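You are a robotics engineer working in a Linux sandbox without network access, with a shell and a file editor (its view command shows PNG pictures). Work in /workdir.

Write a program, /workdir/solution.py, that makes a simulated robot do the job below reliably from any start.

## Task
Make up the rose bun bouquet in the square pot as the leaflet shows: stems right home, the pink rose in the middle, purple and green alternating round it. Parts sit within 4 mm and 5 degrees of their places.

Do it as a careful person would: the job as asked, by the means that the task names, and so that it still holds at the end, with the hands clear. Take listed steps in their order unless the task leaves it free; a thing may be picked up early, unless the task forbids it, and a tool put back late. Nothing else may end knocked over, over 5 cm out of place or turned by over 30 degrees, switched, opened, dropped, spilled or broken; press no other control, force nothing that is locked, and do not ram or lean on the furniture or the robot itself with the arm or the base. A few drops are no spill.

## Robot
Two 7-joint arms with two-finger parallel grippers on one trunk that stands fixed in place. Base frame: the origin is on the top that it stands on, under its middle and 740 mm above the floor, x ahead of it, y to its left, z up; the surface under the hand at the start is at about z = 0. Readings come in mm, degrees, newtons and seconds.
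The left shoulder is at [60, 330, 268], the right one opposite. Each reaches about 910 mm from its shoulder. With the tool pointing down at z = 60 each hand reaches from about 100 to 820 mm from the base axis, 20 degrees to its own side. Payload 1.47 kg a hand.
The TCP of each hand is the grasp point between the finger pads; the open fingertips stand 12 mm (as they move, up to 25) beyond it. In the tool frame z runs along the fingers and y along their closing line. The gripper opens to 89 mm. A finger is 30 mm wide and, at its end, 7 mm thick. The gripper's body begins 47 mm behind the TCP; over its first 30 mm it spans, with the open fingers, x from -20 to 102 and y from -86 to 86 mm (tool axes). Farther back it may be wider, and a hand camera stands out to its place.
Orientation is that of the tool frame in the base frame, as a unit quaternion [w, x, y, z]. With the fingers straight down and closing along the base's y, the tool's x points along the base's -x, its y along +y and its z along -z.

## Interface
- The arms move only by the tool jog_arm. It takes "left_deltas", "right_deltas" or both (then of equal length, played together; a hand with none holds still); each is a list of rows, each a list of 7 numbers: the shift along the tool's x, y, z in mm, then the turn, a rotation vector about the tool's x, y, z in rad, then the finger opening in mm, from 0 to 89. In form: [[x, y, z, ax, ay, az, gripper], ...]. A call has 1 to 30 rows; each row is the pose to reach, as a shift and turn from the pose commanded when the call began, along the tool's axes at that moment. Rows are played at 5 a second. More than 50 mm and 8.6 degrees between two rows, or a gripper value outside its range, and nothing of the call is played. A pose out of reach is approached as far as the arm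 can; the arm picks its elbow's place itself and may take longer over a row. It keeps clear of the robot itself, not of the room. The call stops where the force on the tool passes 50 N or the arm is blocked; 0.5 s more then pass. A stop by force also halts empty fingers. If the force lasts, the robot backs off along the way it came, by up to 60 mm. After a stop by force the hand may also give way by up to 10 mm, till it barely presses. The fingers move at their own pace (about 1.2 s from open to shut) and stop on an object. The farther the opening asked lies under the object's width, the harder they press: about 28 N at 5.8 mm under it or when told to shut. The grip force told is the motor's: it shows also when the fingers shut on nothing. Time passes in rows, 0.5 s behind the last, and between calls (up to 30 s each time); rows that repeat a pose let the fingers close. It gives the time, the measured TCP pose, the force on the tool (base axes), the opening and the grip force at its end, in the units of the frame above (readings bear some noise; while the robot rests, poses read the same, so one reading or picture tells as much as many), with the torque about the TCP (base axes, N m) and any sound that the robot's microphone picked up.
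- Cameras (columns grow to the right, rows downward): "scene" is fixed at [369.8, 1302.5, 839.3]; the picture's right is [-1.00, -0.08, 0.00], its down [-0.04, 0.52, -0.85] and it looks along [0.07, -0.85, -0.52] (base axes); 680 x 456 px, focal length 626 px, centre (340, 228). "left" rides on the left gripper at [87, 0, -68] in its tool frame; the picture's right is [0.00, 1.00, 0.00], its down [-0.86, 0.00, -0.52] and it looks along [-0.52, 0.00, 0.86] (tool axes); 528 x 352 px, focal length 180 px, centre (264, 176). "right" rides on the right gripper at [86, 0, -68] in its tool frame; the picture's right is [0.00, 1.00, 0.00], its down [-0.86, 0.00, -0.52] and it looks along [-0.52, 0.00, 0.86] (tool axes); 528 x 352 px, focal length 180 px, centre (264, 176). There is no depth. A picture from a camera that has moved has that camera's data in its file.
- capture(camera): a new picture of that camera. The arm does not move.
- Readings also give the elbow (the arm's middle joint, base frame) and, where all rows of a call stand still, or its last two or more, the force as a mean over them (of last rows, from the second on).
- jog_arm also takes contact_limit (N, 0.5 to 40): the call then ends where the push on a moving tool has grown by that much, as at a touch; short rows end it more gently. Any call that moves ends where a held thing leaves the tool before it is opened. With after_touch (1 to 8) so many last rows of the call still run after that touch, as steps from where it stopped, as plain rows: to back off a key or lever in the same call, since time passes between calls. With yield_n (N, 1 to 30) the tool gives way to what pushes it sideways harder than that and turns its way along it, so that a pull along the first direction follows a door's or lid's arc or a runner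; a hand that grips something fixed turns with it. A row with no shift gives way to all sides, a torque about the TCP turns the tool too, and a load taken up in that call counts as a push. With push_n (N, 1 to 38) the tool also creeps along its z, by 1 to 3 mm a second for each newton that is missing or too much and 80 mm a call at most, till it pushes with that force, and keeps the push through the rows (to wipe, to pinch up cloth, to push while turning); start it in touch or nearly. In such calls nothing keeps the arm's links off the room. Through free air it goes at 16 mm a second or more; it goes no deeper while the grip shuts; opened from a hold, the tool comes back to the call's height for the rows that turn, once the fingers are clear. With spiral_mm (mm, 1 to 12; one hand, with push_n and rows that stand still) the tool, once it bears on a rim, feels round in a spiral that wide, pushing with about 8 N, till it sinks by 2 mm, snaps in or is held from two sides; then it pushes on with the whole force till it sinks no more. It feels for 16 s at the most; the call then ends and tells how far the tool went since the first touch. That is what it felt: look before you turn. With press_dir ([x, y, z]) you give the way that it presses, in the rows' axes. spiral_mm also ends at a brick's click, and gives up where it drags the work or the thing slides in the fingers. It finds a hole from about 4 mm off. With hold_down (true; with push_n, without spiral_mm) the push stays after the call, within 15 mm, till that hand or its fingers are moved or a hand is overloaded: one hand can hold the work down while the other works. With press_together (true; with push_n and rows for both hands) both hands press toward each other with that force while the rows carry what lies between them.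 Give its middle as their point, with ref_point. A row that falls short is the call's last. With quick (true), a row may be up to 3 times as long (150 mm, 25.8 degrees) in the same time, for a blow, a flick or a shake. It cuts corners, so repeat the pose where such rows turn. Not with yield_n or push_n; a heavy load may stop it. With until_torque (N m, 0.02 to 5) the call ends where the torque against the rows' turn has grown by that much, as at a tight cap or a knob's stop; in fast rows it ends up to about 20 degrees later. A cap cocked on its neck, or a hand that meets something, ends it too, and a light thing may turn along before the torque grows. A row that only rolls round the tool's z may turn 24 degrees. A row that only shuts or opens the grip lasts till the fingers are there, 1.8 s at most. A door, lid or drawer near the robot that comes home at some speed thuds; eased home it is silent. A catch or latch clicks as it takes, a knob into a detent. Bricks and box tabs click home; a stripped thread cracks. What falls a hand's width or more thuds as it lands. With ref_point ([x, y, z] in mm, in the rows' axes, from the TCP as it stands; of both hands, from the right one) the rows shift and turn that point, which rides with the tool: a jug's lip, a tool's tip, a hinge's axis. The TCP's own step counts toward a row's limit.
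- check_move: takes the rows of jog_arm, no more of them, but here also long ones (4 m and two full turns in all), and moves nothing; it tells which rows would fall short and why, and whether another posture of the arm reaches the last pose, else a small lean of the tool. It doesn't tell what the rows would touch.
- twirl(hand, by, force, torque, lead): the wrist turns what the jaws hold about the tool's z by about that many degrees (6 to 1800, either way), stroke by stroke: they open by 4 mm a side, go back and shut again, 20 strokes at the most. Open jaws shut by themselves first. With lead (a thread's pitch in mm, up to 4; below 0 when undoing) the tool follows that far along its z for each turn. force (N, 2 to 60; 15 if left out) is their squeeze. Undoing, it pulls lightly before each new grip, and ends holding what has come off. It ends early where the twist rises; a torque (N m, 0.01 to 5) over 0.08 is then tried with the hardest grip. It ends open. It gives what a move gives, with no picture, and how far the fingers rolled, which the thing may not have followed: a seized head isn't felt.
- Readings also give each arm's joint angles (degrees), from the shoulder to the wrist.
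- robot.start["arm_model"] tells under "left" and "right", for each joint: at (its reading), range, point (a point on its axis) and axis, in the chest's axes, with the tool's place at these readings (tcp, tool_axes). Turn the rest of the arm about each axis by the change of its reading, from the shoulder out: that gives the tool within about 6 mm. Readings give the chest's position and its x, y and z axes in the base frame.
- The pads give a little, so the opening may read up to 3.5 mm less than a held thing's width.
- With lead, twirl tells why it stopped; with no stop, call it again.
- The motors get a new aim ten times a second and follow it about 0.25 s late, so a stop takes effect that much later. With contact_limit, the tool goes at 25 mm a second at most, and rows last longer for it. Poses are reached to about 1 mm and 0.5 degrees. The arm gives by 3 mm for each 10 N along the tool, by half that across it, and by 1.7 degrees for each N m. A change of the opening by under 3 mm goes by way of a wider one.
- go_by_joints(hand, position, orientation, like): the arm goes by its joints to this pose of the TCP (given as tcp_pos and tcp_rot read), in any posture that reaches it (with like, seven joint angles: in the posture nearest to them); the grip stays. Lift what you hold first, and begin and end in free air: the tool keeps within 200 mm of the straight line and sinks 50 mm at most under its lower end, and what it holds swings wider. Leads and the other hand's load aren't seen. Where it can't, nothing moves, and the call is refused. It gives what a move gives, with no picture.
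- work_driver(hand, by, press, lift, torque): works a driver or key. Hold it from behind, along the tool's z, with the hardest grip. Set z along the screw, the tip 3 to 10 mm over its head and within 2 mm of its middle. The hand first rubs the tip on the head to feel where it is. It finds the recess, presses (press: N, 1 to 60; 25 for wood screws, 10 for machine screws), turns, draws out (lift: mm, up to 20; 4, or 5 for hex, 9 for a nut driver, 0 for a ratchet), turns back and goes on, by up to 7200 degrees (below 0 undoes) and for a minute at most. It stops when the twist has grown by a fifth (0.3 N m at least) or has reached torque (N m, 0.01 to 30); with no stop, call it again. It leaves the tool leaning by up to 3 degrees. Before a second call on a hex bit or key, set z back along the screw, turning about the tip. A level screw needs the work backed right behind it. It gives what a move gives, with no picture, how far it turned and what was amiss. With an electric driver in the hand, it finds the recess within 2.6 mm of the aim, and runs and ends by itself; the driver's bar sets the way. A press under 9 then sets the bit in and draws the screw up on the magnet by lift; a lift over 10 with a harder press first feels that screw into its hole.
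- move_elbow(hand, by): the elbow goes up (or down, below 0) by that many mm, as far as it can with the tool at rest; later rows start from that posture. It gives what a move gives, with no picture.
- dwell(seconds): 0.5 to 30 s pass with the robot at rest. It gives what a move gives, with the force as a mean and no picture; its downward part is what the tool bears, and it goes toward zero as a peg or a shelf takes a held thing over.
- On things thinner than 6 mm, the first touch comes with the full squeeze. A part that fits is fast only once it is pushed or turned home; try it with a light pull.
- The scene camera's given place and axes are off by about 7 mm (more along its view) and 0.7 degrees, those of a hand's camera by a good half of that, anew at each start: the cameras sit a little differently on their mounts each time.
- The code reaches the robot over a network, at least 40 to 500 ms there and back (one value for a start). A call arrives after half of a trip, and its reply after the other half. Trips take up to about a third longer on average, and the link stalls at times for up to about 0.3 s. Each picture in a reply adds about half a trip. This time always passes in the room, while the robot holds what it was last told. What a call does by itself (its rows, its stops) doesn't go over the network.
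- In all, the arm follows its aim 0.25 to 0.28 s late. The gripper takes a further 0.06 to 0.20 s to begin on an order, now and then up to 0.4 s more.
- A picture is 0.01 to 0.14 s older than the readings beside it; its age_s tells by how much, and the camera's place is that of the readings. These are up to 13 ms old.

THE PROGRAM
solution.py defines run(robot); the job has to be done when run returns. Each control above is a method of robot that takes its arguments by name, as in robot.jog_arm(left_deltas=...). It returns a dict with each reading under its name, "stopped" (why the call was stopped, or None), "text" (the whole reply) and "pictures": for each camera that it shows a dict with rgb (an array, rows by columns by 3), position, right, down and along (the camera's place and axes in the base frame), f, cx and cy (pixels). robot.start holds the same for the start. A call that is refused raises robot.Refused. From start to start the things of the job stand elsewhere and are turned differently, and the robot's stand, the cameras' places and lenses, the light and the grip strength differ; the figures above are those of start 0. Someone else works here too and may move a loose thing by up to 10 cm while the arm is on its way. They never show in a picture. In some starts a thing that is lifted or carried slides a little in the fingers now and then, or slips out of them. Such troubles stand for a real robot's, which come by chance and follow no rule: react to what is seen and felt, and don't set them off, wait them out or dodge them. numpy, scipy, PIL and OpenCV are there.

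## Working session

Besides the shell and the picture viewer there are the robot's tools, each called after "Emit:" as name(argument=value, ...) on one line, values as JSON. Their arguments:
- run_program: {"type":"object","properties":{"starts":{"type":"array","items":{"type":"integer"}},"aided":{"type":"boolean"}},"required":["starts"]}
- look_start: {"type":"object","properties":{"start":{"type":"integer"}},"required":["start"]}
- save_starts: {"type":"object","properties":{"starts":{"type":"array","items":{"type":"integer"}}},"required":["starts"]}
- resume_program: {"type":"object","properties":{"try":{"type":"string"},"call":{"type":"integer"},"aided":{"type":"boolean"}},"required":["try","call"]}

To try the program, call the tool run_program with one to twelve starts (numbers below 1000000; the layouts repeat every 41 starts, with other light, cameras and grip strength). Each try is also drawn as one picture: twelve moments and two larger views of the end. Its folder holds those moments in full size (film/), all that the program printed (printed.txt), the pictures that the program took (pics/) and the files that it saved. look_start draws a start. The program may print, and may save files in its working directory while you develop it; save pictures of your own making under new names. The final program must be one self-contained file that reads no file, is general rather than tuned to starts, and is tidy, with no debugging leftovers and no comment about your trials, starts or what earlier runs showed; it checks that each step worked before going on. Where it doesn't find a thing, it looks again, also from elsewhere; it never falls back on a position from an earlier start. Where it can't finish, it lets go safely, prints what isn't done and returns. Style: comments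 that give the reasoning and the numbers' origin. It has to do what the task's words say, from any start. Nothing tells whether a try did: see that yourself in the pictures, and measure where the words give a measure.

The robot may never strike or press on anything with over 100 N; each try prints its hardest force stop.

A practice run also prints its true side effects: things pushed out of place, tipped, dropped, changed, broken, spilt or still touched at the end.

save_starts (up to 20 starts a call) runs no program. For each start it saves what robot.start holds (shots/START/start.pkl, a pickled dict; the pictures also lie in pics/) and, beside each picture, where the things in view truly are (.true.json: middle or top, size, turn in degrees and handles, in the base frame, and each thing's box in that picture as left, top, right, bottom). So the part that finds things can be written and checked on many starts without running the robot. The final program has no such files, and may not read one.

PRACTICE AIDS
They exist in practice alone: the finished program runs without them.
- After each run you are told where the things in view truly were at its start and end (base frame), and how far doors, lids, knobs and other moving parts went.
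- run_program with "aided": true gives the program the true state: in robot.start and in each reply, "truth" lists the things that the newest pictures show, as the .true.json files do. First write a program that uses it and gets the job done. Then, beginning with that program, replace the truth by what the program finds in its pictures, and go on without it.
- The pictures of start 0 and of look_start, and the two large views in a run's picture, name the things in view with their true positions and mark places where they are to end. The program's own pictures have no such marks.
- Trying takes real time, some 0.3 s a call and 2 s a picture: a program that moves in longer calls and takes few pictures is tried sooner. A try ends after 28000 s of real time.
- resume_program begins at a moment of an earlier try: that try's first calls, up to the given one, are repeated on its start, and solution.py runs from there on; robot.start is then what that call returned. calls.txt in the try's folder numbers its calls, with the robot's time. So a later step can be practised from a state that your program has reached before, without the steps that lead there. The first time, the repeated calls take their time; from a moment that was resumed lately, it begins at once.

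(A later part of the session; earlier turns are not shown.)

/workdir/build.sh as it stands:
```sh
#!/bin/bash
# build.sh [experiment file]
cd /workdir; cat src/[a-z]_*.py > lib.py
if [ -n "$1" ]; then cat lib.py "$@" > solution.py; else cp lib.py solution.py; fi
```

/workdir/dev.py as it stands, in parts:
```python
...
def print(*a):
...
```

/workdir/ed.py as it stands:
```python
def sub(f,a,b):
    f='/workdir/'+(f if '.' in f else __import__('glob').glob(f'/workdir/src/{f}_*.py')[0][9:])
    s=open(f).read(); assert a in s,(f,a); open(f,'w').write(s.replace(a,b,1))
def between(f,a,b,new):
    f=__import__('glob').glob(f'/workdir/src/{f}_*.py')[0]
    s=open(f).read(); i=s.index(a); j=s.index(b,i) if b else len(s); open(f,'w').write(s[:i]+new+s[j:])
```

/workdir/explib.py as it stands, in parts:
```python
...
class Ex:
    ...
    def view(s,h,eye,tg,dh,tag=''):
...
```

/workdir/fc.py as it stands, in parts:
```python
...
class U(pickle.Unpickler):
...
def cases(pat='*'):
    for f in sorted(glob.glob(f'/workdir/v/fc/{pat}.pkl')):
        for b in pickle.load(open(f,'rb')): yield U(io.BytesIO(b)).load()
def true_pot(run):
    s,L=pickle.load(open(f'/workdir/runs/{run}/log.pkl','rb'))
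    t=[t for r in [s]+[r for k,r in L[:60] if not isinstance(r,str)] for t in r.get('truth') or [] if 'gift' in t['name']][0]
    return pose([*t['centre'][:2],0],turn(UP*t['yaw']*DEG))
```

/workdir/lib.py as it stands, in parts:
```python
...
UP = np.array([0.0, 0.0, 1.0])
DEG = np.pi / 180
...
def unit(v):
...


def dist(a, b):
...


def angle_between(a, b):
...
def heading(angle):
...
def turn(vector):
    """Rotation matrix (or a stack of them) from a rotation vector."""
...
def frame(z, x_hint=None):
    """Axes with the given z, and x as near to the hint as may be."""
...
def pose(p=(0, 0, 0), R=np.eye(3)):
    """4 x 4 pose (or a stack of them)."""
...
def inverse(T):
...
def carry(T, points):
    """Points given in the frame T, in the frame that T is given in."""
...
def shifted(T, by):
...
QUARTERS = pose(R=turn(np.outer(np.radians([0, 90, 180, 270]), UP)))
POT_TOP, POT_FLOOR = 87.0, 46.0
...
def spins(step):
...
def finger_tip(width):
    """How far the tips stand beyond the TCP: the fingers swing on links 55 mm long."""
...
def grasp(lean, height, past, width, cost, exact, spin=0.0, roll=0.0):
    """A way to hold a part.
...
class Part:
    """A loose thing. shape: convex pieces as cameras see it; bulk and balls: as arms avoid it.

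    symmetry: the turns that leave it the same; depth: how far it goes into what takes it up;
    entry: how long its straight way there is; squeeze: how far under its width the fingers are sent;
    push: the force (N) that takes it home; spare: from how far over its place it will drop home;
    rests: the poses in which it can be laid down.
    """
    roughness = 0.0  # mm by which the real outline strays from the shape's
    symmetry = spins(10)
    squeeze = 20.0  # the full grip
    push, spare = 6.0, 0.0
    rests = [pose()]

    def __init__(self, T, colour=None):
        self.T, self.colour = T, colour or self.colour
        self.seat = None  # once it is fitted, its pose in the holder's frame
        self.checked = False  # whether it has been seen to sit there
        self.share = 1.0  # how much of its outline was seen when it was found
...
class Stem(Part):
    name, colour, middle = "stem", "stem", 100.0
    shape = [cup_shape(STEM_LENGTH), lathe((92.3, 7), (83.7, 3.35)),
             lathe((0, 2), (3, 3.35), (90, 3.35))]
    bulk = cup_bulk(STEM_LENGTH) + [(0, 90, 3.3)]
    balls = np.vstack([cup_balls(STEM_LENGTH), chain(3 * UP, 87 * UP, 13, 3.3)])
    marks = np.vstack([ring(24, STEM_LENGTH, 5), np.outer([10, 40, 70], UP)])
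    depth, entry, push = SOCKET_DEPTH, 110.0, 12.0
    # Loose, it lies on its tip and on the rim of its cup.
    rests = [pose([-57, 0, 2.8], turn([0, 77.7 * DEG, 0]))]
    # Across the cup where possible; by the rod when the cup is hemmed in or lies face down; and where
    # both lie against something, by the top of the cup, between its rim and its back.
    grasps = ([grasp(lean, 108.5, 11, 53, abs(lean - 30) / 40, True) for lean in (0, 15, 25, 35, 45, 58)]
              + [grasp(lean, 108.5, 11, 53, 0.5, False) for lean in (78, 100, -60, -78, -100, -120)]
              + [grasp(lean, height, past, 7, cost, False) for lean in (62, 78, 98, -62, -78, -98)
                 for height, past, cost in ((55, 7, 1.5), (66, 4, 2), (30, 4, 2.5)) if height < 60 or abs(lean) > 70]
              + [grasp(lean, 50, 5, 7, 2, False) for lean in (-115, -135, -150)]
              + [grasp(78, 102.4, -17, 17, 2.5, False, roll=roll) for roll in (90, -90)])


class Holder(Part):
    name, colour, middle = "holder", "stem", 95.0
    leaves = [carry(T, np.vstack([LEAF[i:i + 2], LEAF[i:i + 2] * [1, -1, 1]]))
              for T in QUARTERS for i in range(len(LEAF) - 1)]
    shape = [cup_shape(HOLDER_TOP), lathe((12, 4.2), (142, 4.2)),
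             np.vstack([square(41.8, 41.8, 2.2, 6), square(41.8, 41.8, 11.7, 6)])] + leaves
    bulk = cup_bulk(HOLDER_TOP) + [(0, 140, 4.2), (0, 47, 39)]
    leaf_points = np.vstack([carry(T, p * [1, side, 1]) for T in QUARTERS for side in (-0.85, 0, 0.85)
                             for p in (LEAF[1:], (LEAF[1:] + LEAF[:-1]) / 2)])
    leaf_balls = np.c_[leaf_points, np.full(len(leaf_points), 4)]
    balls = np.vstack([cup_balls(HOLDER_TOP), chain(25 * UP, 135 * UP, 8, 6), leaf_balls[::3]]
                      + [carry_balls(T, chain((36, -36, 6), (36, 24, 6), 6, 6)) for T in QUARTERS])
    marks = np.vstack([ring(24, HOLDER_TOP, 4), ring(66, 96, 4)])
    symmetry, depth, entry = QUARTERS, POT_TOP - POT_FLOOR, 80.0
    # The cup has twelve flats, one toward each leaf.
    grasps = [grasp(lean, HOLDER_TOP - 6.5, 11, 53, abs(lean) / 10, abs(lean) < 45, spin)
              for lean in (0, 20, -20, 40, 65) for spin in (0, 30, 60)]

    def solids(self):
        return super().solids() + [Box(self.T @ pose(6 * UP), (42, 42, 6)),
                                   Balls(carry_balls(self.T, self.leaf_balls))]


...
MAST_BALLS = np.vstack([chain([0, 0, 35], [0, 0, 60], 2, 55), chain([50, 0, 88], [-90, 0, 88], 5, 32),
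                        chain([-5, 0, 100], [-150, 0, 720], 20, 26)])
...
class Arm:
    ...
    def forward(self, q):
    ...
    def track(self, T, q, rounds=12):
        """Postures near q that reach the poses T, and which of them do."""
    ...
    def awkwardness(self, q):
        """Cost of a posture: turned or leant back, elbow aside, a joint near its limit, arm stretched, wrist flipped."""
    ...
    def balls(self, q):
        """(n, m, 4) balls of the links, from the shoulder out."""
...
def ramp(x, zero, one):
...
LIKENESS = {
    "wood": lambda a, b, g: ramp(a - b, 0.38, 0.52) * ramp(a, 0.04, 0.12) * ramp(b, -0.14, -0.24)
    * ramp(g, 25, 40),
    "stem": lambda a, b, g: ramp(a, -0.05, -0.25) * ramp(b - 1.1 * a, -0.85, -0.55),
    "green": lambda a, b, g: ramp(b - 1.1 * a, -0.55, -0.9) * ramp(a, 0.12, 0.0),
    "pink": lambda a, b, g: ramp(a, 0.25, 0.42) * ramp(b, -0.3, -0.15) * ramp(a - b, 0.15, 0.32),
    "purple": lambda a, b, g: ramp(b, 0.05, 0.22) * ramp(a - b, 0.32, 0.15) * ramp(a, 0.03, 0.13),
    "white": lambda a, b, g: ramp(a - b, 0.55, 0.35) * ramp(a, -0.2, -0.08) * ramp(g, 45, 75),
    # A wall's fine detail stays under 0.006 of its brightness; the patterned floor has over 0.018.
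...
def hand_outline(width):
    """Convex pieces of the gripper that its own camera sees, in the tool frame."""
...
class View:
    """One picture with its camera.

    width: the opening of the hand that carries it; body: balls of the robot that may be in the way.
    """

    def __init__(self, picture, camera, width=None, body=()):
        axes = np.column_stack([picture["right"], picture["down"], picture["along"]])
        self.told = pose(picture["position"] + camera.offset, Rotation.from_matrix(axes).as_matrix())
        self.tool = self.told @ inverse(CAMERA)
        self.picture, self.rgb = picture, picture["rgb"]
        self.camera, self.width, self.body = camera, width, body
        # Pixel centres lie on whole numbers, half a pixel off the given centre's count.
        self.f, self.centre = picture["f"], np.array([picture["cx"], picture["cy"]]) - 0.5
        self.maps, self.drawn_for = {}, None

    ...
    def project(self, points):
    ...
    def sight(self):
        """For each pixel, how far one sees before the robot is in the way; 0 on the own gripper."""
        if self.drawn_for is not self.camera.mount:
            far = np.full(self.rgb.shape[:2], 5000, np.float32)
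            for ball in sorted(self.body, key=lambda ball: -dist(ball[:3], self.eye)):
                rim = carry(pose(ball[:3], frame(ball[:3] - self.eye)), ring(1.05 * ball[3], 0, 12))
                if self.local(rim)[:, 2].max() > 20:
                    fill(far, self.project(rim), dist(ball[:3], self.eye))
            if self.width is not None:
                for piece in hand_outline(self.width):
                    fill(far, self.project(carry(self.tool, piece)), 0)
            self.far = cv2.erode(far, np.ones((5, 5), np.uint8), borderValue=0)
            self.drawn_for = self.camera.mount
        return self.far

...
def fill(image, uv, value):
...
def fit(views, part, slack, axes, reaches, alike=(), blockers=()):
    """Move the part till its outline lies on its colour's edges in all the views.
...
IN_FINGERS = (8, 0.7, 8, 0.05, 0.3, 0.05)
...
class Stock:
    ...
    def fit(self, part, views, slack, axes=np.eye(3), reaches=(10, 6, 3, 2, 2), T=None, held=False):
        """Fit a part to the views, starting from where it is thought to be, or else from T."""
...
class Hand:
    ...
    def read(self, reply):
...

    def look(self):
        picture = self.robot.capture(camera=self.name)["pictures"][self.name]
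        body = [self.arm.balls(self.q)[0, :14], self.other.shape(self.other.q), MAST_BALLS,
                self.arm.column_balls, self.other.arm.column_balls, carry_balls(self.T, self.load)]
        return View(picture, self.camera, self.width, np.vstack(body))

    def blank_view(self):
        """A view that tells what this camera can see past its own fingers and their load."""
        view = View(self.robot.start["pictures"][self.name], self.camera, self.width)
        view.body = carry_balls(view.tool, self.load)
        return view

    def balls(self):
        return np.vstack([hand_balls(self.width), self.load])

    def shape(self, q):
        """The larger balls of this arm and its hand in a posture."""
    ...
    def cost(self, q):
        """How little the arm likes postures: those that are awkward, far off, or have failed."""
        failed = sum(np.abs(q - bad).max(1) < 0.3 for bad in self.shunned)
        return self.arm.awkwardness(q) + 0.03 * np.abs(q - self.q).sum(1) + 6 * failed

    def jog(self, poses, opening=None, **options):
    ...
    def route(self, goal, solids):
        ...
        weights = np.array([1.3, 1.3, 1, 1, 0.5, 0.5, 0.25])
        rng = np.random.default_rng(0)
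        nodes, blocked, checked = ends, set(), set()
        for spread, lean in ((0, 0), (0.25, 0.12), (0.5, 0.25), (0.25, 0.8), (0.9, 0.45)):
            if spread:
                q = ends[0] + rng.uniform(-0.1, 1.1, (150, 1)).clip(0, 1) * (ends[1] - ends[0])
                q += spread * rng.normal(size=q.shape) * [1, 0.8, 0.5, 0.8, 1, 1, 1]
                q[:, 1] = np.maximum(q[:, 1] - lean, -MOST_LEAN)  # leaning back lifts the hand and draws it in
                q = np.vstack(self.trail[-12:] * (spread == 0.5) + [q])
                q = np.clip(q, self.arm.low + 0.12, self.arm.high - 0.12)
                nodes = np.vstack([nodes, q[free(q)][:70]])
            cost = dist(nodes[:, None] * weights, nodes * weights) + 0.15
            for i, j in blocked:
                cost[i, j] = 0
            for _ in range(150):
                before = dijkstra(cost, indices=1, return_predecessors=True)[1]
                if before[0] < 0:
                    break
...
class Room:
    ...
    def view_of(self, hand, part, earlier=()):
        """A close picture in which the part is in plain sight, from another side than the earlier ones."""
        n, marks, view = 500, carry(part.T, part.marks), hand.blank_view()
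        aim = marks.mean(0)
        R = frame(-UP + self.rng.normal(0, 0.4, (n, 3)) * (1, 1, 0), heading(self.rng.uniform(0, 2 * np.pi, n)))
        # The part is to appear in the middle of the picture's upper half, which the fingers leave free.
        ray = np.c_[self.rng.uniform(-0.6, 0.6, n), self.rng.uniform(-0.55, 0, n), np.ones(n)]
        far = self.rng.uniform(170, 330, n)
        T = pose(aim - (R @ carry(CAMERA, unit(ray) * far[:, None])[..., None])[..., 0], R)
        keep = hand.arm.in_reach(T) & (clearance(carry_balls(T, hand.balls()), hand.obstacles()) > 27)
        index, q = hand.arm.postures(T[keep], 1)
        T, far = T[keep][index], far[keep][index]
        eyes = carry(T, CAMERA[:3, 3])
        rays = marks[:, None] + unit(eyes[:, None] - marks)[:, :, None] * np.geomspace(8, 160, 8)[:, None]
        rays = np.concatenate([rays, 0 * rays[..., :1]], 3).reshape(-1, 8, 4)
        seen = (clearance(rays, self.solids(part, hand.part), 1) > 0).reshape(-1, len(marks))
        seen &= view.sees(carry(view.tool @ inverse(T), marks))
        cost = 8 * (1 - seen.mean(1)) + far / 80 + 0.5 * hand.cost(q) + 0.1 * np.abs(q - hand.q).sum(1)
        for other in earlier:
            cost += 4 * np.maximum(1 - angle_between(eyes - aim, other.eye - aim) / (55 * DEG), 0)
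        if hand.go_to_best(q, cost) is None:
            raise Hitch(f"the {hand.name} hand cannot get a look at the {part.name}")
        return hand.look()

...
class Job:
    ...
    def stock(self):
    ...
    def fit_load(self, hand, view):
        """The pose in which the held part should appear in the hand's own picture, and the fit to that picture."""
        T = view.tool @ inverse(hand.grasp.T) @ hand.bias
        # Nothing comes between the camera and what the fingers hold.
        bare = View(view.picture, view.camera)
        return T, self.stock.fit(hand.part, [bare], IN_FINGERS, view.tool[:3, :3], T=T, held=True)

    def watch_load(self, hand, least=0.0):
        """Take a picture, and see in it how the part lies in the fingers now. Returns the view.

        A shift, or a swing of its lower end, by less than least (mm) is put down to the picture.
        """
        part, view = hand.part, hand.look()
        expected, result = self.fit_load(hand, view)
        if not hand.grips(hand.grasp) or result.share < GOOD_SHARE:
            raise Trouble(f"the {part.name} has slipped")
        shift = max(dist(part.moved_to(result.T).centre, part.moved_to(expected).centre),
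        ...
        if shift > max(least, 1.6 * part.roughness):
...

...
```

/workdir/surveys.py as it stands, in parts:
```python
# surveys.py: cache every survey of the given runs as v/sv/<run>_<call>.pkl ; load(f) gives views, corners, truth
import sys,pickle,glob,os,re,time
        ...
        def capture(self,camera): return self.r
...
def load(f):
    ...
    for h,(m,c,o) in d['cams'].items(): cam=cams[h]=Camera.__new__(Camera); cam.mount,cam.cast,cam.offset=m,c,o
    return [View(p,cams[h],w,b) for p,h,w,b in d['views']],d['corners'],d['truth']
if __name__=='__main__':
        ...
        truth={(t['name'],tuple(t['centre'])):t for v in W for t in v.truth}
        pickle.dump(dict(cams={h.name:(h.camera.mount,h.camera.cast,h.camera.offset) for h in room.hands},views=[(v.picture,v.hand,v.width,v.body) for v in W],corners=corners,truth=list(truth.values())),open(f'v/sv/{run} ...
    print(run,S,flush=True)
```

View /workdir/v/a.png

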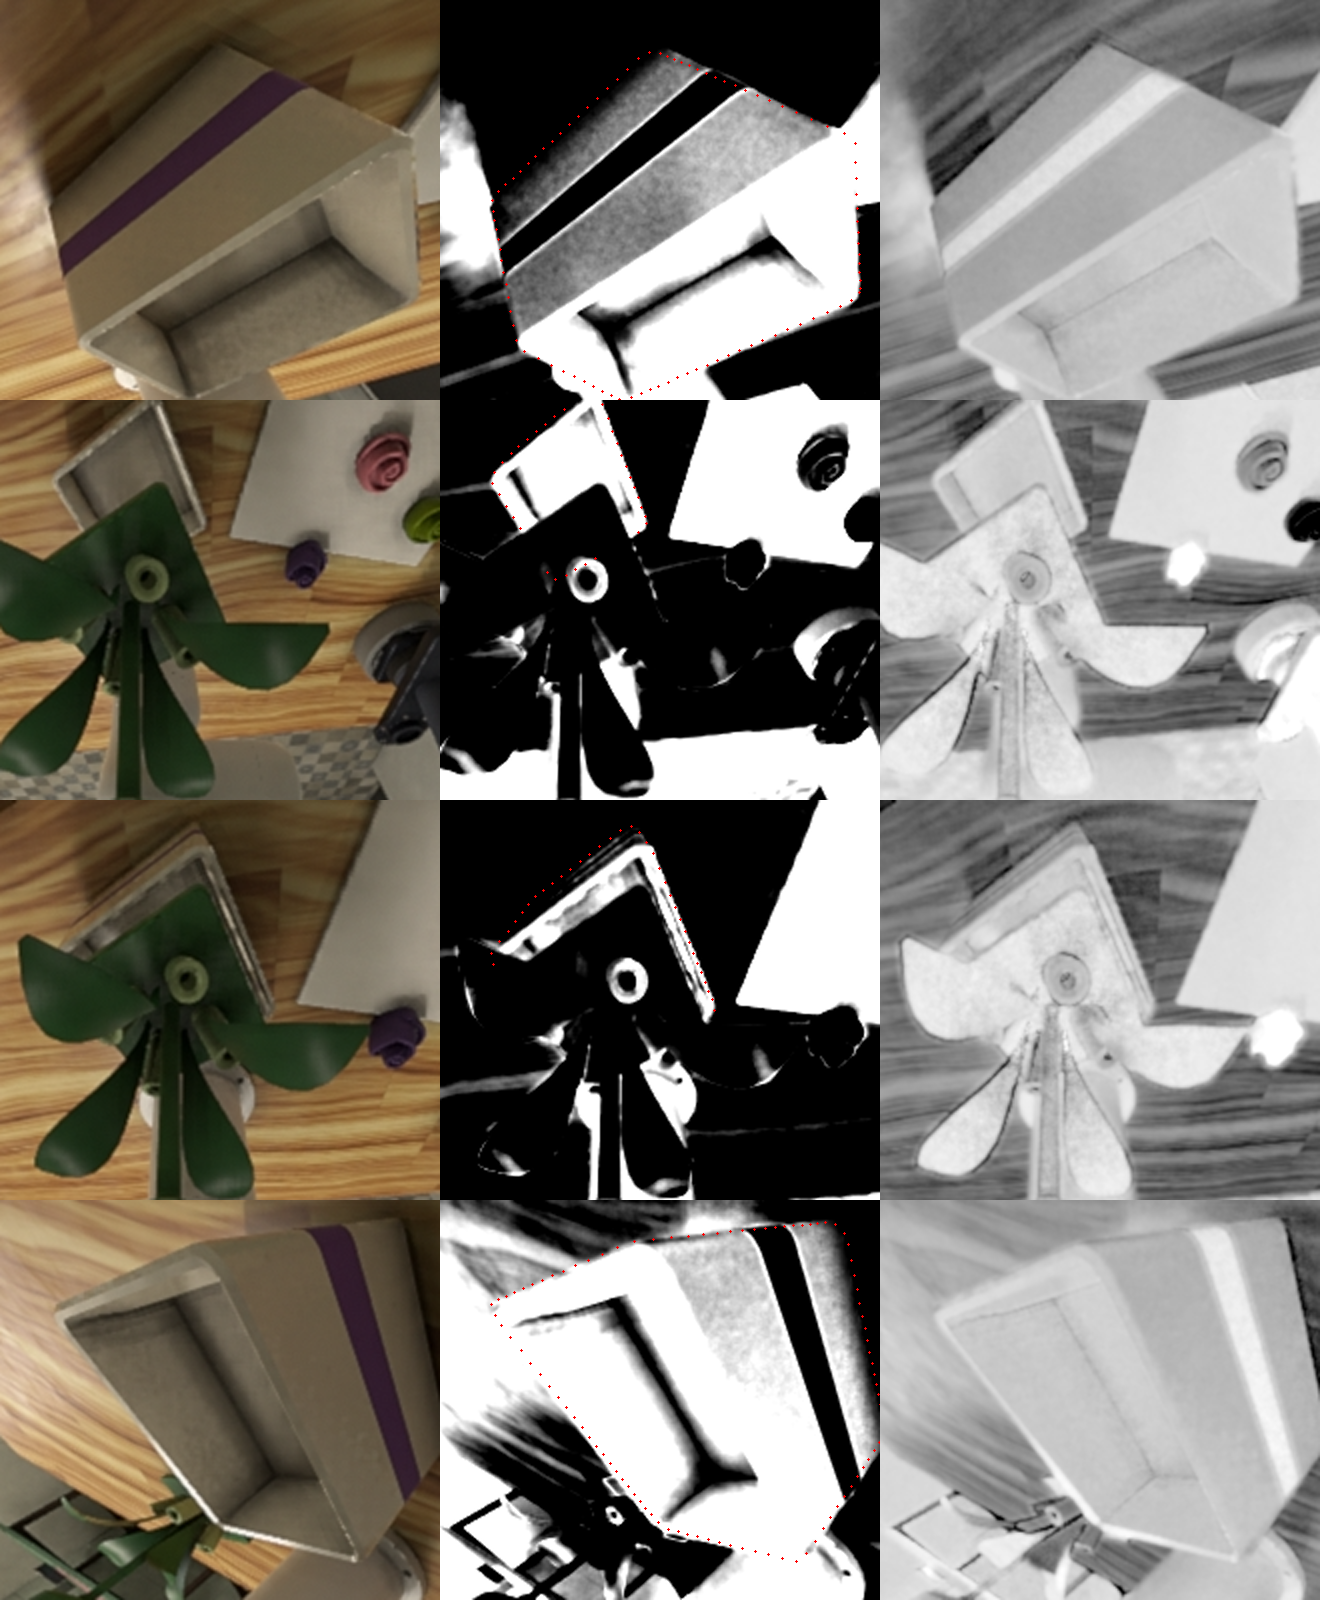

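```bash
cd /workdir; cat > /tmp/p2.py <<'E'
exec(open('/workdir/fc.py').read())
L={'old':LIKENESS['white'],
 'a':lambda a,b,g: ramp(a-b,0.9,0.3)*ramp(a,-0.2,-0.08),
 'b':lambda a,b,g: ramp(a-b,0.8,0.35)*ramp(a,-0.2,-0.08),
 'c':lambda a,b,g: ramp(a-b,0.7,0.35)*ramp(a,-0.2,-0.08)*ramp(g,15,30),
 'd':lambda a,b,g: ramp(a-b,0.65,0.4)*ramp(a,-0.2,-0.08)*ramp(g,15,30)}
TP={}; rng=np.random.default_rng(0); F={k:[] for k in L}
for c in cases():
    if c['part'].name!='pot': continue
    if c['run'] not in TP: TP[c['run']]=true_pot(c['run'])
    T=TP[c['run']]; o=[]; sh=heading(rng.uniform(0,7,3))*rng.uniform(30,100,(3,1))
    for k,f in L.items():
        LIKENESS['white']=f
        for v in c['views']: v.maps={}
        r=c['stock'].fit(c['part'],c['views'],c['slack'],*c['a'],**c['k'])
        o.append(f'{k} {r.share:.2f} {dist(r.T[:2,3],T[:2,3]):4.1f}')
        if len(c['views'])==2:
            for s in sh:
                w=c['stock'].fit(c['part'],c['views'],c['slack'],T=shifted(c['part'].T,s))
                if dist(w.T[:2,3],T[:2,3])>4: F[k].append(w.share)
    el=[int(np.degrees(np.arcsin(unit(v.eye-c['part'].centre)[2]))) for v in c['views']][:2]
    print(c['run'],c['n'],len(c['views']),r.seen,el,' | '.join(o),flush=True)
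for k in F: print(k,np.round(100*np.sort(F[k])[-8:]))
E
python3 /tmp/p2.py
```

```text
016_start1 43 17 1368 [73, 83] old 0.82  0.1 | a 0.76  0.1 | b 0.80  0.1 | c 0.83  0.1 | d 0.85  0.1
016_start1 51 2 519 [68, 35] old 0.52  0.4 | a 0.62  0.6 | b 0.66  0.6 | c 0.64  0.6 | d 0.64  0.6
016_start1 66 1 56 [79] old 0.84  0.7 | a 0.77  0.7 | b 0.77  0.7 | c 0.78  0.7 | d 0.82  0.6
016_start1 69 1 61 [73] old 0.77  0.6 | a 0.77  0.6 | b 0.77  0.6 | c 0.77  0.6 | d 0.77  0.6
016_start2 41 17 1013 [53, 67] old 0.88  0.4 | a 0.79  0.4 | b 0.83  0.4 | c 0.87  0.4 | d 0.87  0.4
016_start2 50 2 501 [48, 43] old 0.62  0.8 | a 0.60  1.2 | b 0.63  1.2 | c 0.65  1.1 | d 0.65  1.0
016_start2 66 1 66 [78] old 0.80  1.7 | a 0.79  1.8 | b 0.79  1.9 | c 0.79  1.8 | d 0.79  1.8
016_start2 69 1 58 [72] old 0.76  1.5 | a 0.78  1.4 | b 0.78  1.3 | c 0.78  1.4 | d 0.78  1.4
016_start26 46 17 1199 [80, 69] old 0.84  0.9 | a 0.69  0.8 | b 0.74  0.8 | c 0.79  0.8 | d 0.80  0.8
016_start26 54 2 604 [52, 33] old 0.65  0.7 | a 0.61  0.1 | b 0.64  0.1 | c 0.67  0.2 | d 0.69  0.4
016_start26 68 1 50 [78] old 0.67  2.8 | a 0.54  2.6 | b 0.58  2.5 | c 0.65  2.5 | d 0.64  2.6
016_start3 43 17 1015 [53, 44] old 0.73  0.5 | a 0.62  0.6 | b 0.66  0.5 | c 0.69  0.5 | d 0.69  0.5
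016_start3 49 2 533 [47, 46] old 0.56  0.6 | a 0.54  0.6 | b 0.55  0.6 | c 0.60  0.6 | d 0.60  0.6
016_start3 64 1 65 [78] old 0.83  0.7 | a 0.69  0.7 | b 0.72  0.6 | c 0.77  0.6 | d 0.74  0.6
016_start3 67 1 62 [72] old 0.75  2.2 | a 0.73  2.1 | b 0.77  1.9 | c 0.74  2.0 | d 0.74  2.0
017_start10 44 18 1356 [82, 80] old 0.95  0.9 | a 0.87  0.9 | b 0.90  0.9 | c 0.93  0.9 | d 0.93  0.9
017_start10 51 2 519 [49, 74] old 0.89  0.3 | a 0.84  0.3 | b 0.87  0.3 | c 0.89  0.3 | d 0.88  0.3
017_start10 66 1 60 [78] old 0.80  0.8 | a 0.78  0.7 | b 0.78  0.8 | c 0.78  0.8 | d 0.78  0.8
017_start10 69 1 61 [73] old 0.74  0.7 | a 0.75  0.7 | b 0.75  0.7 | c 0.75  0.7 | d 0.75  0.7
017_start12 44 18 1396 [76, 80] old 0.85  0.2 | a 0.79  0.2 | b 0.81  0.2 | c 0.85  0.1 | d 0.85  0.2
017_start12 52 2 460 [49, 64] old 0.75  0.7 | a 0.77  0.7 | b 0.79  0.8 | c 0.81  0.8 | d 0.81  0.8
017_start12 66 1 62 [78] old 0.77  0.6 | a 0.58  0.7 | b 0.61  0.7 | c 0.68  0.6 | d 0.68  0.6
017_start12 69 1 60 [73] old 0.58  0.8 | a 0.53  1.1 | b 0.52  0.8 | c 0.55  0.8 | d 0.55  1.0
017_start13 48 18 1190 [76, 69] old 0.52  0.8 | a 0.59  0.9 | b 0.65  1.0 | c 0.63  0.9 | d 0.62  0.9
017_start13 54 2 510 [45, 46] old 0.50  0.5 | a 0.53  0.8 | b 0.56  0.9 | c 0.54  0.7 | d 0.57  0.5
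017_start13 69 1 63 [78] old 0.72  1.3 | a 0.60  1.1 | b 0.60  1.0 | c 0.62  1.1 | d 0.60  1.1
017_start14 54 17 1451 [80, 80] old 0.85  0.2 | a 0.82  0.2 | b 0.83  0.2 | c 0.86  0.2 | d 0.87  0.2
017_start14 60 2 525 [62, 34] old 0.55  0.5 | a 0.64  0.3 | b 0.67  0.3 | c 0.67  0.2 | d 0.67  0.2
017_start15 48 18 1380 [72, 81] old 0.80  0.2 | a 0.83  0.3 | b 0.87  0.4 | c 0.90  0.3 | d 0.90  0.3
017_start15 54 2 540 [69, 43] old 0.82  0.4 | a 0.73  0.5 | b 0.74  0.5 | c 0.78  0.5 | d 0.76  0.5
017_start4 45 18 1371 [68, 67] old 0.78  0.4 | a 0.67  0.3 | b 0.72  0.4 | c 0.77  0.4 | d 0.79  0.4
017_start4 50 2 493 [52, 44] old 0.60  0.5 | a 0.55  0.4 | b 0.54  0.5 | c 0.59  0.6 | d 0.62  0.7
017_start4 64 1 67 [78] old 0.85  1.3 | a 0.70  1.2 | b 0.74  1.2 | c 0.76  1.3 | d 0.76  1.3
017_start4 67 1 65 [72] old 0.73  0.6 | a 0.52  0.2 | b 0.55  0.3 | c 0.60  0.3 | d 0.58  0.4
017_start5 43 18 1140 [60, 68] old 0.73  0.4 | a 0.75  0.3 | b 0.77  0.3 | c 0.77  0.4 | d 0.77  0.4
017_start5 49 2 505 [70, 48] old 0.90  0.7 | a 0.85  0.7 | b 0.86  0.7 | c 0.88  0.7 | d 0.88  0.7
017_start5 63 1 58 [78] old 0.73  0.7 | a 0.65  0.7 | b 0.68  0.7 | c 0.71  0.8 | d 0.69  0.7
017_start5 66 1 60 [73] old 0.67  0.3 | a 0.66  0.4 | b 0.66  0.4 | c 0.67  0.3 | d 0.68  0.3
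017_start6 44 18 1276 [71, 82] old 0.83  0.9 | a 0.74  0.9 | b 0.81  0.9 | c 0.86  0.9 | d 0.88  1.0
017_start6 53 2 516 [28, 61] old 0.70  0.7 | a 0.69  0.6 | b 0.72  0.6 | c 0.77  0.6 | d 0.76  0.6
017_start6 68 1 66 [78] old 0.83  1.0 | a 0.70  1.0 | b 0.74  1.0 | c 0.80  1.1 | d 0.77  1.1
017_start7 45 18 1067 [46, 40] old 0.79  0.4 | a 0.74  0.5 | b 0.77  0.5 | c 0.79  0.4 | d 0.78  0.4
017_start7 51 2 581 [71, 17] old 0.57  0.5 | a 0.53  0.8 | b 0.56  0.8 | c 0.60  0.8 | d 0.60  0.8
017_start7 65 1 67 [78] old 0.76  1.6 | a 0.75  1.6 | b 0.76  1.6 | c 0.76  1.6 | d 0.76  1.6
017_start7 68 1 64 [72] old 0.73  1.7 | a 0.69  1.5 | b 0.72  1.4 | c 0.73  1.5 | d 0.73  1.4
017_start8 46 18 1377 [76, 85] old 0.71  1.2 | a 0.69  1.3 | b 0.76  1.3 | c 0.77  1.3 | d 0.78  1.3
017_start8 51 2 471 [52, 56] old 0.59  0.3 | a 0.60  0.4 | b 0.62  0.4 | c 0.63  0.4 | d 0.60  0.4
017_start8 68 1 66 [78] old 0.86  1.0 | a 0.86  1.0 | b 0.86  1.0 | c 0.86  1.0 | d 0.85  1.0
018_start16 44 18 959 [39, 36] old 0.75  0.8 | a 0.68  0.8 | b 0.72  0.8 | c 0.78  0.8 | d 0.79  0.8
018_start16 68 26 1457 [39, 36] old 0.79  0.6 | a 0.71  0.6 | b 0.75  0.6 | c 0.80  0.5 | d 0.82  0.5
018_start16 88 34 2119 [39, 36] old 0.82  0.5 | a 0.76  0.4 | b 0.80  0.4 | c 0.84  0.4 | d 0.85  0.4
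018_start16 95 2 564 [57, 66] old 0.81  0.9 | a 0.74  0.9 | b 0.77  0.9 | c 0.81  0.9 | d 0.80  0.9
018_start16 146 14 954 [56, 42] old 0.77  0.5 | a 0.66  0.6 | b 0.72  0.6 | c 0.78  0.5 | d 0.81  0.4
018_start16 152 2 506 [74, 50] old 0.80  0.7 | a 0.71  0.6 | b 0.72  0.6 | c 0.76  0.6 | d 0.76  0.6
018_start16 166 1 60 [79] old 0.78  0.5 | a 0.63  0.5 | b 0.63  0.5 | c 0.68  0.4 | d 0.67  0.4
018_start16 169 1 57 [73] old 0.60  0.2 | a 0.51  0.2 | b 0.56  0.2 | c 0.58  0.2 | d 0.58  0.2
018_start17 45 15 996 [48, 41] old 0.70  1.1 | a 0.61  1.1 | b 0.65  1.1 | c 0.68  1.1 | d 0.67  1.1
018_start17 51 2 555 [28, 82] old 0.56  0.8 | a 0.60  1.2 | b 0.60  1.1 | c 0.61  1.0 | d 0.59  0.9
018_start17 102 14 755 [64, 41] old 0.80  0.8 | a 0.72  0.8 | b 0.76  0.9 | c 0.80  0.8 | d 0.80  0.9
018_start17 107 2 436 [39, 52] old 0.58  0.8 | a 0.61  1.1 | b 0.64  1.1 | c 0.67  1.1 | d 0.68  1.0
018_start17 123 1 84 [75] old 0.29  7.5 | a 0.31  0.6 | b 0.31  0.4 | c 0.27  7.5 | d 0.27  7.5
018_start17 128 2 320 [71, 40] old 0.56  0.2 | a 0.58  0.3 | b 0.60  0.3 | c 0.62  0.3 | d 0.61  0.3
018_start17 175 14 1029 [48, 46] old 0.85  0.5 | a 0.77  0.5 | b 0.82  0.5 | c 0.87  0.5 | d 0.85  0.5
018_start17 183 2 512 [51, 36] old 0.36  0.2 | a 0.46  0.8 | b 0.48  0.8 | c 0.51  0.8 | d 0.50  0.8
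018_start17 222 14 765 [55, 55] old 0.67  1.5 | a 0.61  1.6 | b 0.67  1.5 | c 0.71  1.4 | d 0.70  1.4
018_start17 227 2 454 [42, 51] old 0.41  0.5 | a 0.46  0.3 | b 0.47  0.3 | c 0.48  0.4 | d 0.48  0.4
018_start17 260 13 819 [60, 44] old 0.74  0.6 | a 0.74  0.7 | b 0.77  0.6 | c 0.78  0.6 | d 0.78  0.7
018_start17 267 2 497 [46, 46] old 0.51  0.5 | a 0.54  0.8 | b 0.56  0.8 | c 0.54  0.8 | d 0.55  0.8
018_start17 282 1 100 [74] old 0.70  3.6 | a 0.67  3.6 | b 0.65  3.5 | c 0.66  3.6 | d 0.66  3.6
018_start17 285 1 104 [66] old 0.78 10.7 | a 0.77  0.6 | b 0.79  0.7 | c 0.71  0.6 | d 0.70  0.6
018_start17 292 2 281 [44, 83] old 0.72  0.7 | a 0.78  0.8 | b 0.80  0.8 | c 0.82  0.8 | d 0.82  0.8
018_start17 295 1 105 [66] old 0.76 10.8 | a 0.82  0.6 | b 0.81  0.7 | c 0.79  0.6 | d 0.77  0.6
018_start17 301 2 329 [53, 57] old 0.69  0.5 | a 0.60  0.6 | b 0.63  0.6 | c 0.65  0.6 | d 0.65  0.5
018_start17 362 14 890 [54, 40] old 0.73  0.8 | a 0.58  0.9 | b 0.61  0.8 | c 0.66  0.8 | d 0.66  0.9
018_start17 367 2 476 [39, 53] old 0.46  0.8 | a 0.45  1.0 | b 0.46  1.0 | c 0.46  0.9 | d 0.47  0.9
018_start17 381 1 102 [74] old 0.68  3.4 | a 0.67  3.4 | b 0.66  3.3 | c 0.68  3.3 | d 0.68  3.3
018_start17 384 1 103 [66] old 0.78 10.6 | a 0.77  0.5 | b 0.75  0.5 | c 0.68  0.4 | d 0.64  0.5
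018_start17 391 2 303 [59, 58] old 0.63  0.2 | a 0.60  0.1 | b 0.63  0.1 | c 0.64  0.1 | d 0.64  0.1
018_start17 441 14 1027 [46, 49] old 0.77  0.4 | a 0.73  0.2 | b 0.77  0.3 | c 0.79  0.3 | d 0.78  0.3
018_start17 447 2 461 [39, 52] old 0.38  0.4 | a 0.41  0.4 | b 0.46  0.3 | c 0.46  0.3 | d 0.46  0.3
018_start17 482 13 925 [47, 39] old 0.71  0.9 | a 0.72  0.9 | b 0.75  0.9 | c 0.77  0.8 | d 0.76  0.8
018_start17 489 2 530 [28, 35] old 0.31  0.4 | a 0.43  1.1 | b 0.44  1.1 | c 0.46  0.8 | d 0.46  0.6
018_start17 527 14 725 [50, 41] old 0.68  0.9 | a 0.58  1.0 | b 0.64  0.9 | c 0.66  0.9 | d 0.65  0.9
018_start17 533 2 490 [33, 52] old 0.51  0.7 | a 0.52  0.6 | b 0.56  0.6 | c 0.58  0.6 | d 0.58  0.6
018_start17 547 1 101 [74] old 0.74  4.4 | a 0.68  4.3 | b 0.67  4.3 | c 0.71  4.3 | d 0.69  4.3
018_start17 552 2 247 [70, 42] old 0.54  0.7 | a 0.66  0.1 | b 0.66  0.1 | c 0.60  0.6 | d 0.58  0.6
018_start17 556 1 104 [66] old 0.80 11.1 | a 0.80  0.8 | b 0.80  0.8 | c 0.75  0.8 | d 0.70  0.8
018_start17 561 2 316 [63, 64] old 0.61  0.4 | a 0.65  0.3 | b 0.68  0.3 | c 0.67  0.3 | d 0.67  0.3
018_start18 40 18 1404 [51, 46] old 0.82  0.2 | a 0.73  0.3 | b 0.78  0.4 | c 0.84  0.4 | d 0.85  0.5
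018_start18 45 2 542 [62, 57] old 0.77  0.5 | a 0.71  0.6 | b 0.75  0.5 | c 0.76  0.6 | d 0.77  0.6
018_start18 100 14 701 [84, 68] old 0.91  0.3 | a 0.84  0.2 | b 0.87  0.2 | c 0.91  0.3 | d 0.93  0.3
018_start18 106 2 516 [75, 39] old 0.88  0.7 | a 0.83  0.7 | b 0.83  0.7 | c 0.86  0.7 | d 0.85  0.7
018_start18 158 14 862 [69, 39] old 0.77  0.5 | a 0.71  0.4 | b 0.77  0.5 | c 0.81  0.6 | d 0.85  0.7
018_start18 164 2 474 [66, 35] old 0.70  0.3 | a 0.76  1.0 | b 0.82  1.0 | c 0.83  1.0 | d 0.82  1.0
018_start18 178 1 41 [75] old 0.68  3.5 | a 0.66  3.6 | b 0.66  3.6 | c 0.65  3.5 | d 0.68  3.4
018_start18 181 1 93 [72] old 0.55  3.7 | a 0.54  3.8 | b 0.59  4.3 | c 0.59  4.3 | d 0.60  3.6
old [24. 25. 27. 29. 31. 31. 33. 37.]
a [23. 23. 24. 25. 26. 28. 30. 36.]
b [24. 25. 25. 27. 28. 29. 30. 39.]
c [23. 23. 24. 24. 25. 27. 30. 39.]
d [21. 22. 22. 23. 26. 27. 29. 39.]
```

```bash
cd /workdir; python3 - <<'E'
from ed import *
sub('e','''    "white": lambda a, b, g: ramp(a - b, 0.55, 0.35) * ramp(a, -0.2, -0.08) * ramp(g, 45, 75),''',
'''    # In the shade, white takes on some of the wood's colour.
    "white": lambda a, b, g: ramp(a - b, 0.7, 0.35) * ramp(a, -0.2, -0.08) * ramp(g, 15, 30),''')
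sub('e','''    width: the opening of the hand that carries it; body: balls of the robot that may be in the way.
    """

    def __init__(self, picture, camera, width=None, body=()):''','''    gripper: convex pieces of the hand that carries the camera, and of its load, in the tool frame.
    body: balls of the rest of the robot that may be in the way.
    """

    def __init__(self, picture, camera, gripper=(), body=()):''')
sub('e','self.camera, self.width, self.body = camera, width, body','self.camera, self.gripper, self.body = camera, gripper, body')
sub('e','''            if self.width is not None:
                for piece in hand_outline(self.width):
                    fill(far, self.project(carry(self.tool, piece)), 0)
''','''            for piece in self.gripper:
                fill(far, self.project(carry(self.tool, piece)), 0)
''')
between('h','    def look(self):','    def balls(self):','''    def look(self):
        picture = self.robot.capture(camera=self.name)["pictures"][self.name]
        body = [self.arm.balls(self.q)[0, :14], self.other.shape(self.other.q), MAST_BALLS,
                self.arm.column_balls, self.other.arm.column_balls]
        return View(picture, self.camera, self.foreground(), np.vstack(body))

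    def blank_view(self):
        """A view that tells what this camera can see past its own fingers and their load."""
        return View(self.robot.start["pictures"][self.name], self.camera, self.foreground())

    def foreground(self):
        load = [carry(inverse(self.grasp.T), piece) for piece in self.part.shape] if self.part else []
        return hand_outline(self.width) + load

''')
sub('h','''        """How little the arm likes postures: those that are awkward, far off, or have failed."""
        failed = sum(np.abs(q - bad).max(1) < 0.3 for bad in self.shunned)
        return self.arm.awkwardness(q) + 0.03 * np.abs(q - self.q).sum(1) + 6 * failed
''','''        """How little the arm likes postures: those that are awkward, far off, have failed, or tip a heavy load."""
        failed = sum(np.abs(q - bad).max(1) < 0.3 for bad in self.shunned)
        cost = self.arm.awkwardness(q) + 0.03 * np.abs(q - self.q).sum(1) + 6 * failed
        if self.part and self.part.heavy:
            tilt = angle_between((self.arm.forward(q) @ inverse(self.grasp.T))[:, :3, 2], UP)
            cost += 30 * np.maximum(tilt - 10 * DEG, 0)
        return cost

    def righted(self, q):
        """Postures near q in which the load hangs plumb."""
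        T = self.arm.forward(q)
        load = frame(UP, (T @ inverse(self.grasp.T))[:, :3, 0])
        return self.arm.track(pose(T[:, :3, 3], load @ self.grasp.T[:3, :3]), q)[0]
''')
sub('h','''                q = np.vstack(self.trail[-12:] * (spread == 0.5) + [q])
''','''                if self.part and self.part.heavy:
                    q = self.righted(q)
                q = np.vstack(self.trail[-12:] * (spread == 0.5) + [q])
''')
sub('c','''    symmetry = spins(10)
    squeeze''','''    heavy = False  # whether its weight swings it round in the fingers when they tilt by some 30 degrees
    symmetry = spins(10)
    squeeze''')
sub('c','''    symmetry, depth, entry = QUARTERS, POT_TOP - POT_FLOOR, 80.0''','''    symmetry, depth, entry, heavy = QUARTERS, POT_TOP - POT_FLOOR, 80.0, True''')
sub('c','grasp(78, 102.4, -17, 17, 2.5','grasp(78, 102.4, -17, 15.5, 2.5')
sub('j','''        for other in earlier:
''','''        if isinstance(part, Pot):  # at a slant it is seen against the glare on the wood, or other white things
            cost += 15 * np.maximum(angle_between(eyes - aim, UP) - 25 * DEG, 0)
        for other in earlier:
''')
between('m','''        # Nothing comes between''','    def watch_load','''        # Nothing comes between the camera and what the fingers hold.
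        bare = View(view.picture, view.camera)
        # A long part may have swung round the line between the fingertips.
        tips, fits = view.tool @ pose((finger_tip(hand.width) - 8) * UP), []
        for swing in [0] if hand.part.roughness else sorted(range(-60, 61, 10), key=abs):
            start = tips @ pose(R=turn([0, swing * DEG, 0])) @ inverse(tips) @ T
            fits.append(self.stock.fit(hand.part, [bare], IN_FINGERS, view.tool[:3, :3], T=start, held=True))
            if fits[-1].share > 0.7:
                break
        return T, max(fits, key=lambda result: result.seen * result.share ** 2)

''')
sub('surveys.py','(v.picture,v.hand,v.width,v.body)','(v.picture,v.hand,v.gripper,v.body)')
sub('surveys.py','View(p,cams[h],w,b)','View(p,cams[h],hand_outline(w) if np.isscalar(w) else w,b)')
sub('fc.py',"        for b in pickle.load(open(f,'rb')): yield U(io.BytesIO(b)).load()","""        for b in pickle.load(open(f,'rb')):
            c=U(io.BytesIO(b)).load()
            for v in c['views']:
                if not hasattr(v,'gripper'): v.gripper=hand_outline(v.width) if v.width else []
            yield c""")
E
./build.sh; python3 surveys.py 018_start16 018_start17 018_start18 018_start15; python3 svtest.py v/sv/018*
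```

```text
018_start16 [(88, 34), (146, 14)]
018_start17 [(45, 18), (102, 14), (175, 14), (222, 14), (260, 14), (358, 14), (437, 14), (478, 14), (523, 14), (616, 14), (660, 14)]
018_start18 [(40, 18), (100, 14), (158, 14)]
018_start15 [(46, 18)]
018_start15_46 18 12s [] hol 0(0.83/1802) pot 1(0.90/1381) ste 1(0.67/642) ste 1(0.60/516) ste 1(0.72/575) ste 2(0.54/294) gre 1(0.99/384) gre 1(1.00/348) pur 1(0.98/408) pur 1(0.96/507) pin 2(0.99/420)
018_start16_146 14 9s [] hol 1(0.79/1471) pot 1(0.78/953) ste 1(0.83/685) ste 1(0.78/236) ste 0(0.79/487) ste 1(0.71/267) gre 2(0.99/305) gre 2(0.98/308) pur 2(0.99/362) pur 2(0.96/351) pin 1(0.99/364)
018_start16_88 34 18s ['stem'] hol 1(0.82/2859) pot 1(0.84/2120) ste 0(0.86/805) ste 1(0.76/547) ste 1(0.74/513) gre 1(0.98/652) gre 2(0.98/781) pur 2(0.99/794) pur 2(0.99/488) pin 2(0.99/771)
018_start17_102 14 15s [] hol 1(0.63/1480) pot 1(0.80/755) ste 1(0.82/376) ste 1(0.69/330) ste 1(0.68/474) ste 17(0.72/233) gre 3(0.99/255) gre 3(0.98/255) pur 2(0.99/203) pur 3(1.00/276) pin 2(0.97/307)
018_start17_175 14 8s [] hol 1(0.81/1093) pot 1(0.87/1029) ste 1(0.58/419) ste 1(0.72/490) ste 1(0.94/294) ste 1(0.96/235) gre 2(0.97/295) gre 2(0.98/293) pur 2(0.99/296) pur 2(0.99/279) pin 2(0.99/341)
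018_start17_222 14 8s [] hol 1(0.78/1247) pot 1(0.72/765) ste 0(0.86/342) ste 1(0.88/181) ste 1(0.83/167) ste 0(0.72/409) gre 1(0.99/353) gre 2(1.00/347) pur 2(0.97/333) pur 2(0.93/363) pin 1(0.99/373)
018_start17_260 14 8s [] hol 1(0.82/1593) pot 1(0.78/818) ste 0(0.77/481) ste 1(0.73/547) ste 1(0.84/438) ste 1(0.87/300) gre 1(0.98/253) gre 3(1.00/223) pur 2(0.97/343) pur 2(0.97/240) pin 2(0.99/332)
018_start17_358 14 8s [] hol 1(0.74/1036) pot 1(0.67/890) ste 1(0.76/422) ste 1(0.80/483) ste 1(0.67/625) ste 1(0.87/404) gre 3(0.98/259) gre 4(0.99/268) pur 2(0.98/348) pur 2(0.99/333) pin 2(0.98/329)
018_start17_437 14 8s [] hol 1(0.84/944) pot 0(0.79/1026) ste 1(0.73/678) ste 1(0.74/762) ste 0(0.78/356) ste 0(0.75/422) gre 1(0.98/267) gre 2(0.99/299) pur 2(0.99/302) pur 2(0.99/319) pin 2(0.98/283)
018_start17_45 18 9s [] hol 1(0.81/1450) pot 1(0.68/996) ste 1(0.66/597) ste 1(0.67/618) ste 1(0.70/293) ste 1(0.71/308) gre 1(0.99/323) gre 2(0.99/340) pur 2(0.95/417) pur 2(0.95/318) pin 1(0.98/346)
018_start17_478 14 8s [] hol 0(0.83/894) pot 1(0.77/925) ste 1(0.76/403) ste 0(0.72/548) ste 1(0.81/240) ste 1(0.91/330) gre 1(0.97/267) gre 3(0.97/234) pur 2(0.97/282) pur 3(0.98/244) pin 2(0.98/254)
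018_start17_523 14 9s [] hol 1(0.87/1058) pot 1(0.67/724) ste 0(0.64/301) ste 1(0.80/295) ste 1(0.73/184) ste 2(0.52/394) gre 1(0.99/271) gre 2(0.99/305) pur 2(0.97/229) pur 2(0.99/296) pin 2(0.99/268)
018_start17_616 14 8s [] hol 1(0.74/787) pot 1(0.72/926) ste 1(0.72/670) ste 1(0.75/521) ste 1(0.83/269) ste 1(0.89/372) gre 3(0.97/268) gre 3(1.00/274) pur 3(0.96/307) pur 2(0.97/304) pin 2(0.98/341)
018_start17_660 14 9s [] hol 1(0.80/1160) pot 1(0.72/865) ste 1(0.77/397) ste 0(0.71/603) ste 0(0.73/509) ste 1(0.86/328) gre 1(0.99/270) gre 3(0.95/251) pur 2(0.98/215) pur 2(1.00/256) pin 2(0.99/287)
018_start18_100 14 17s [] hol 1(0.59/1875) pot 0(0.91/701) ste 2(0.80/420) ste 1(0.70/387) ste 2(0.80/520) ste 0(0.85/540) gre 2(0.98/199) gre 1(0.99/186) pur 1(1.00/226) pur 1(0.99/160) pin 2(0.99/248)
018_start18_158 14 10s [] hol 0(0.81/1325) pot 1(0.82/860) ste 1(0.79/348) ste 1(0.68/336) ste 2(0.81/524) ste 1(0.84/513) gre 2(0.99/183) gre 1(1.00/187) pur 1(1.00/147) pur 1(0.98/220) pin 2(1.00/165)
018_start18_40 18 10s [] hol 1(0.88/2239) pot 0(0.84/1404) ste 1(0.75/776) ste 2(0.80/561) ste 3(0.75/600) ste 2(0.77/529) gre 3(0.97/207) gre 1(1.00/202) pur 1(0.99/348) pur 1(0.96/284) pin 2(0.99/343)
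```

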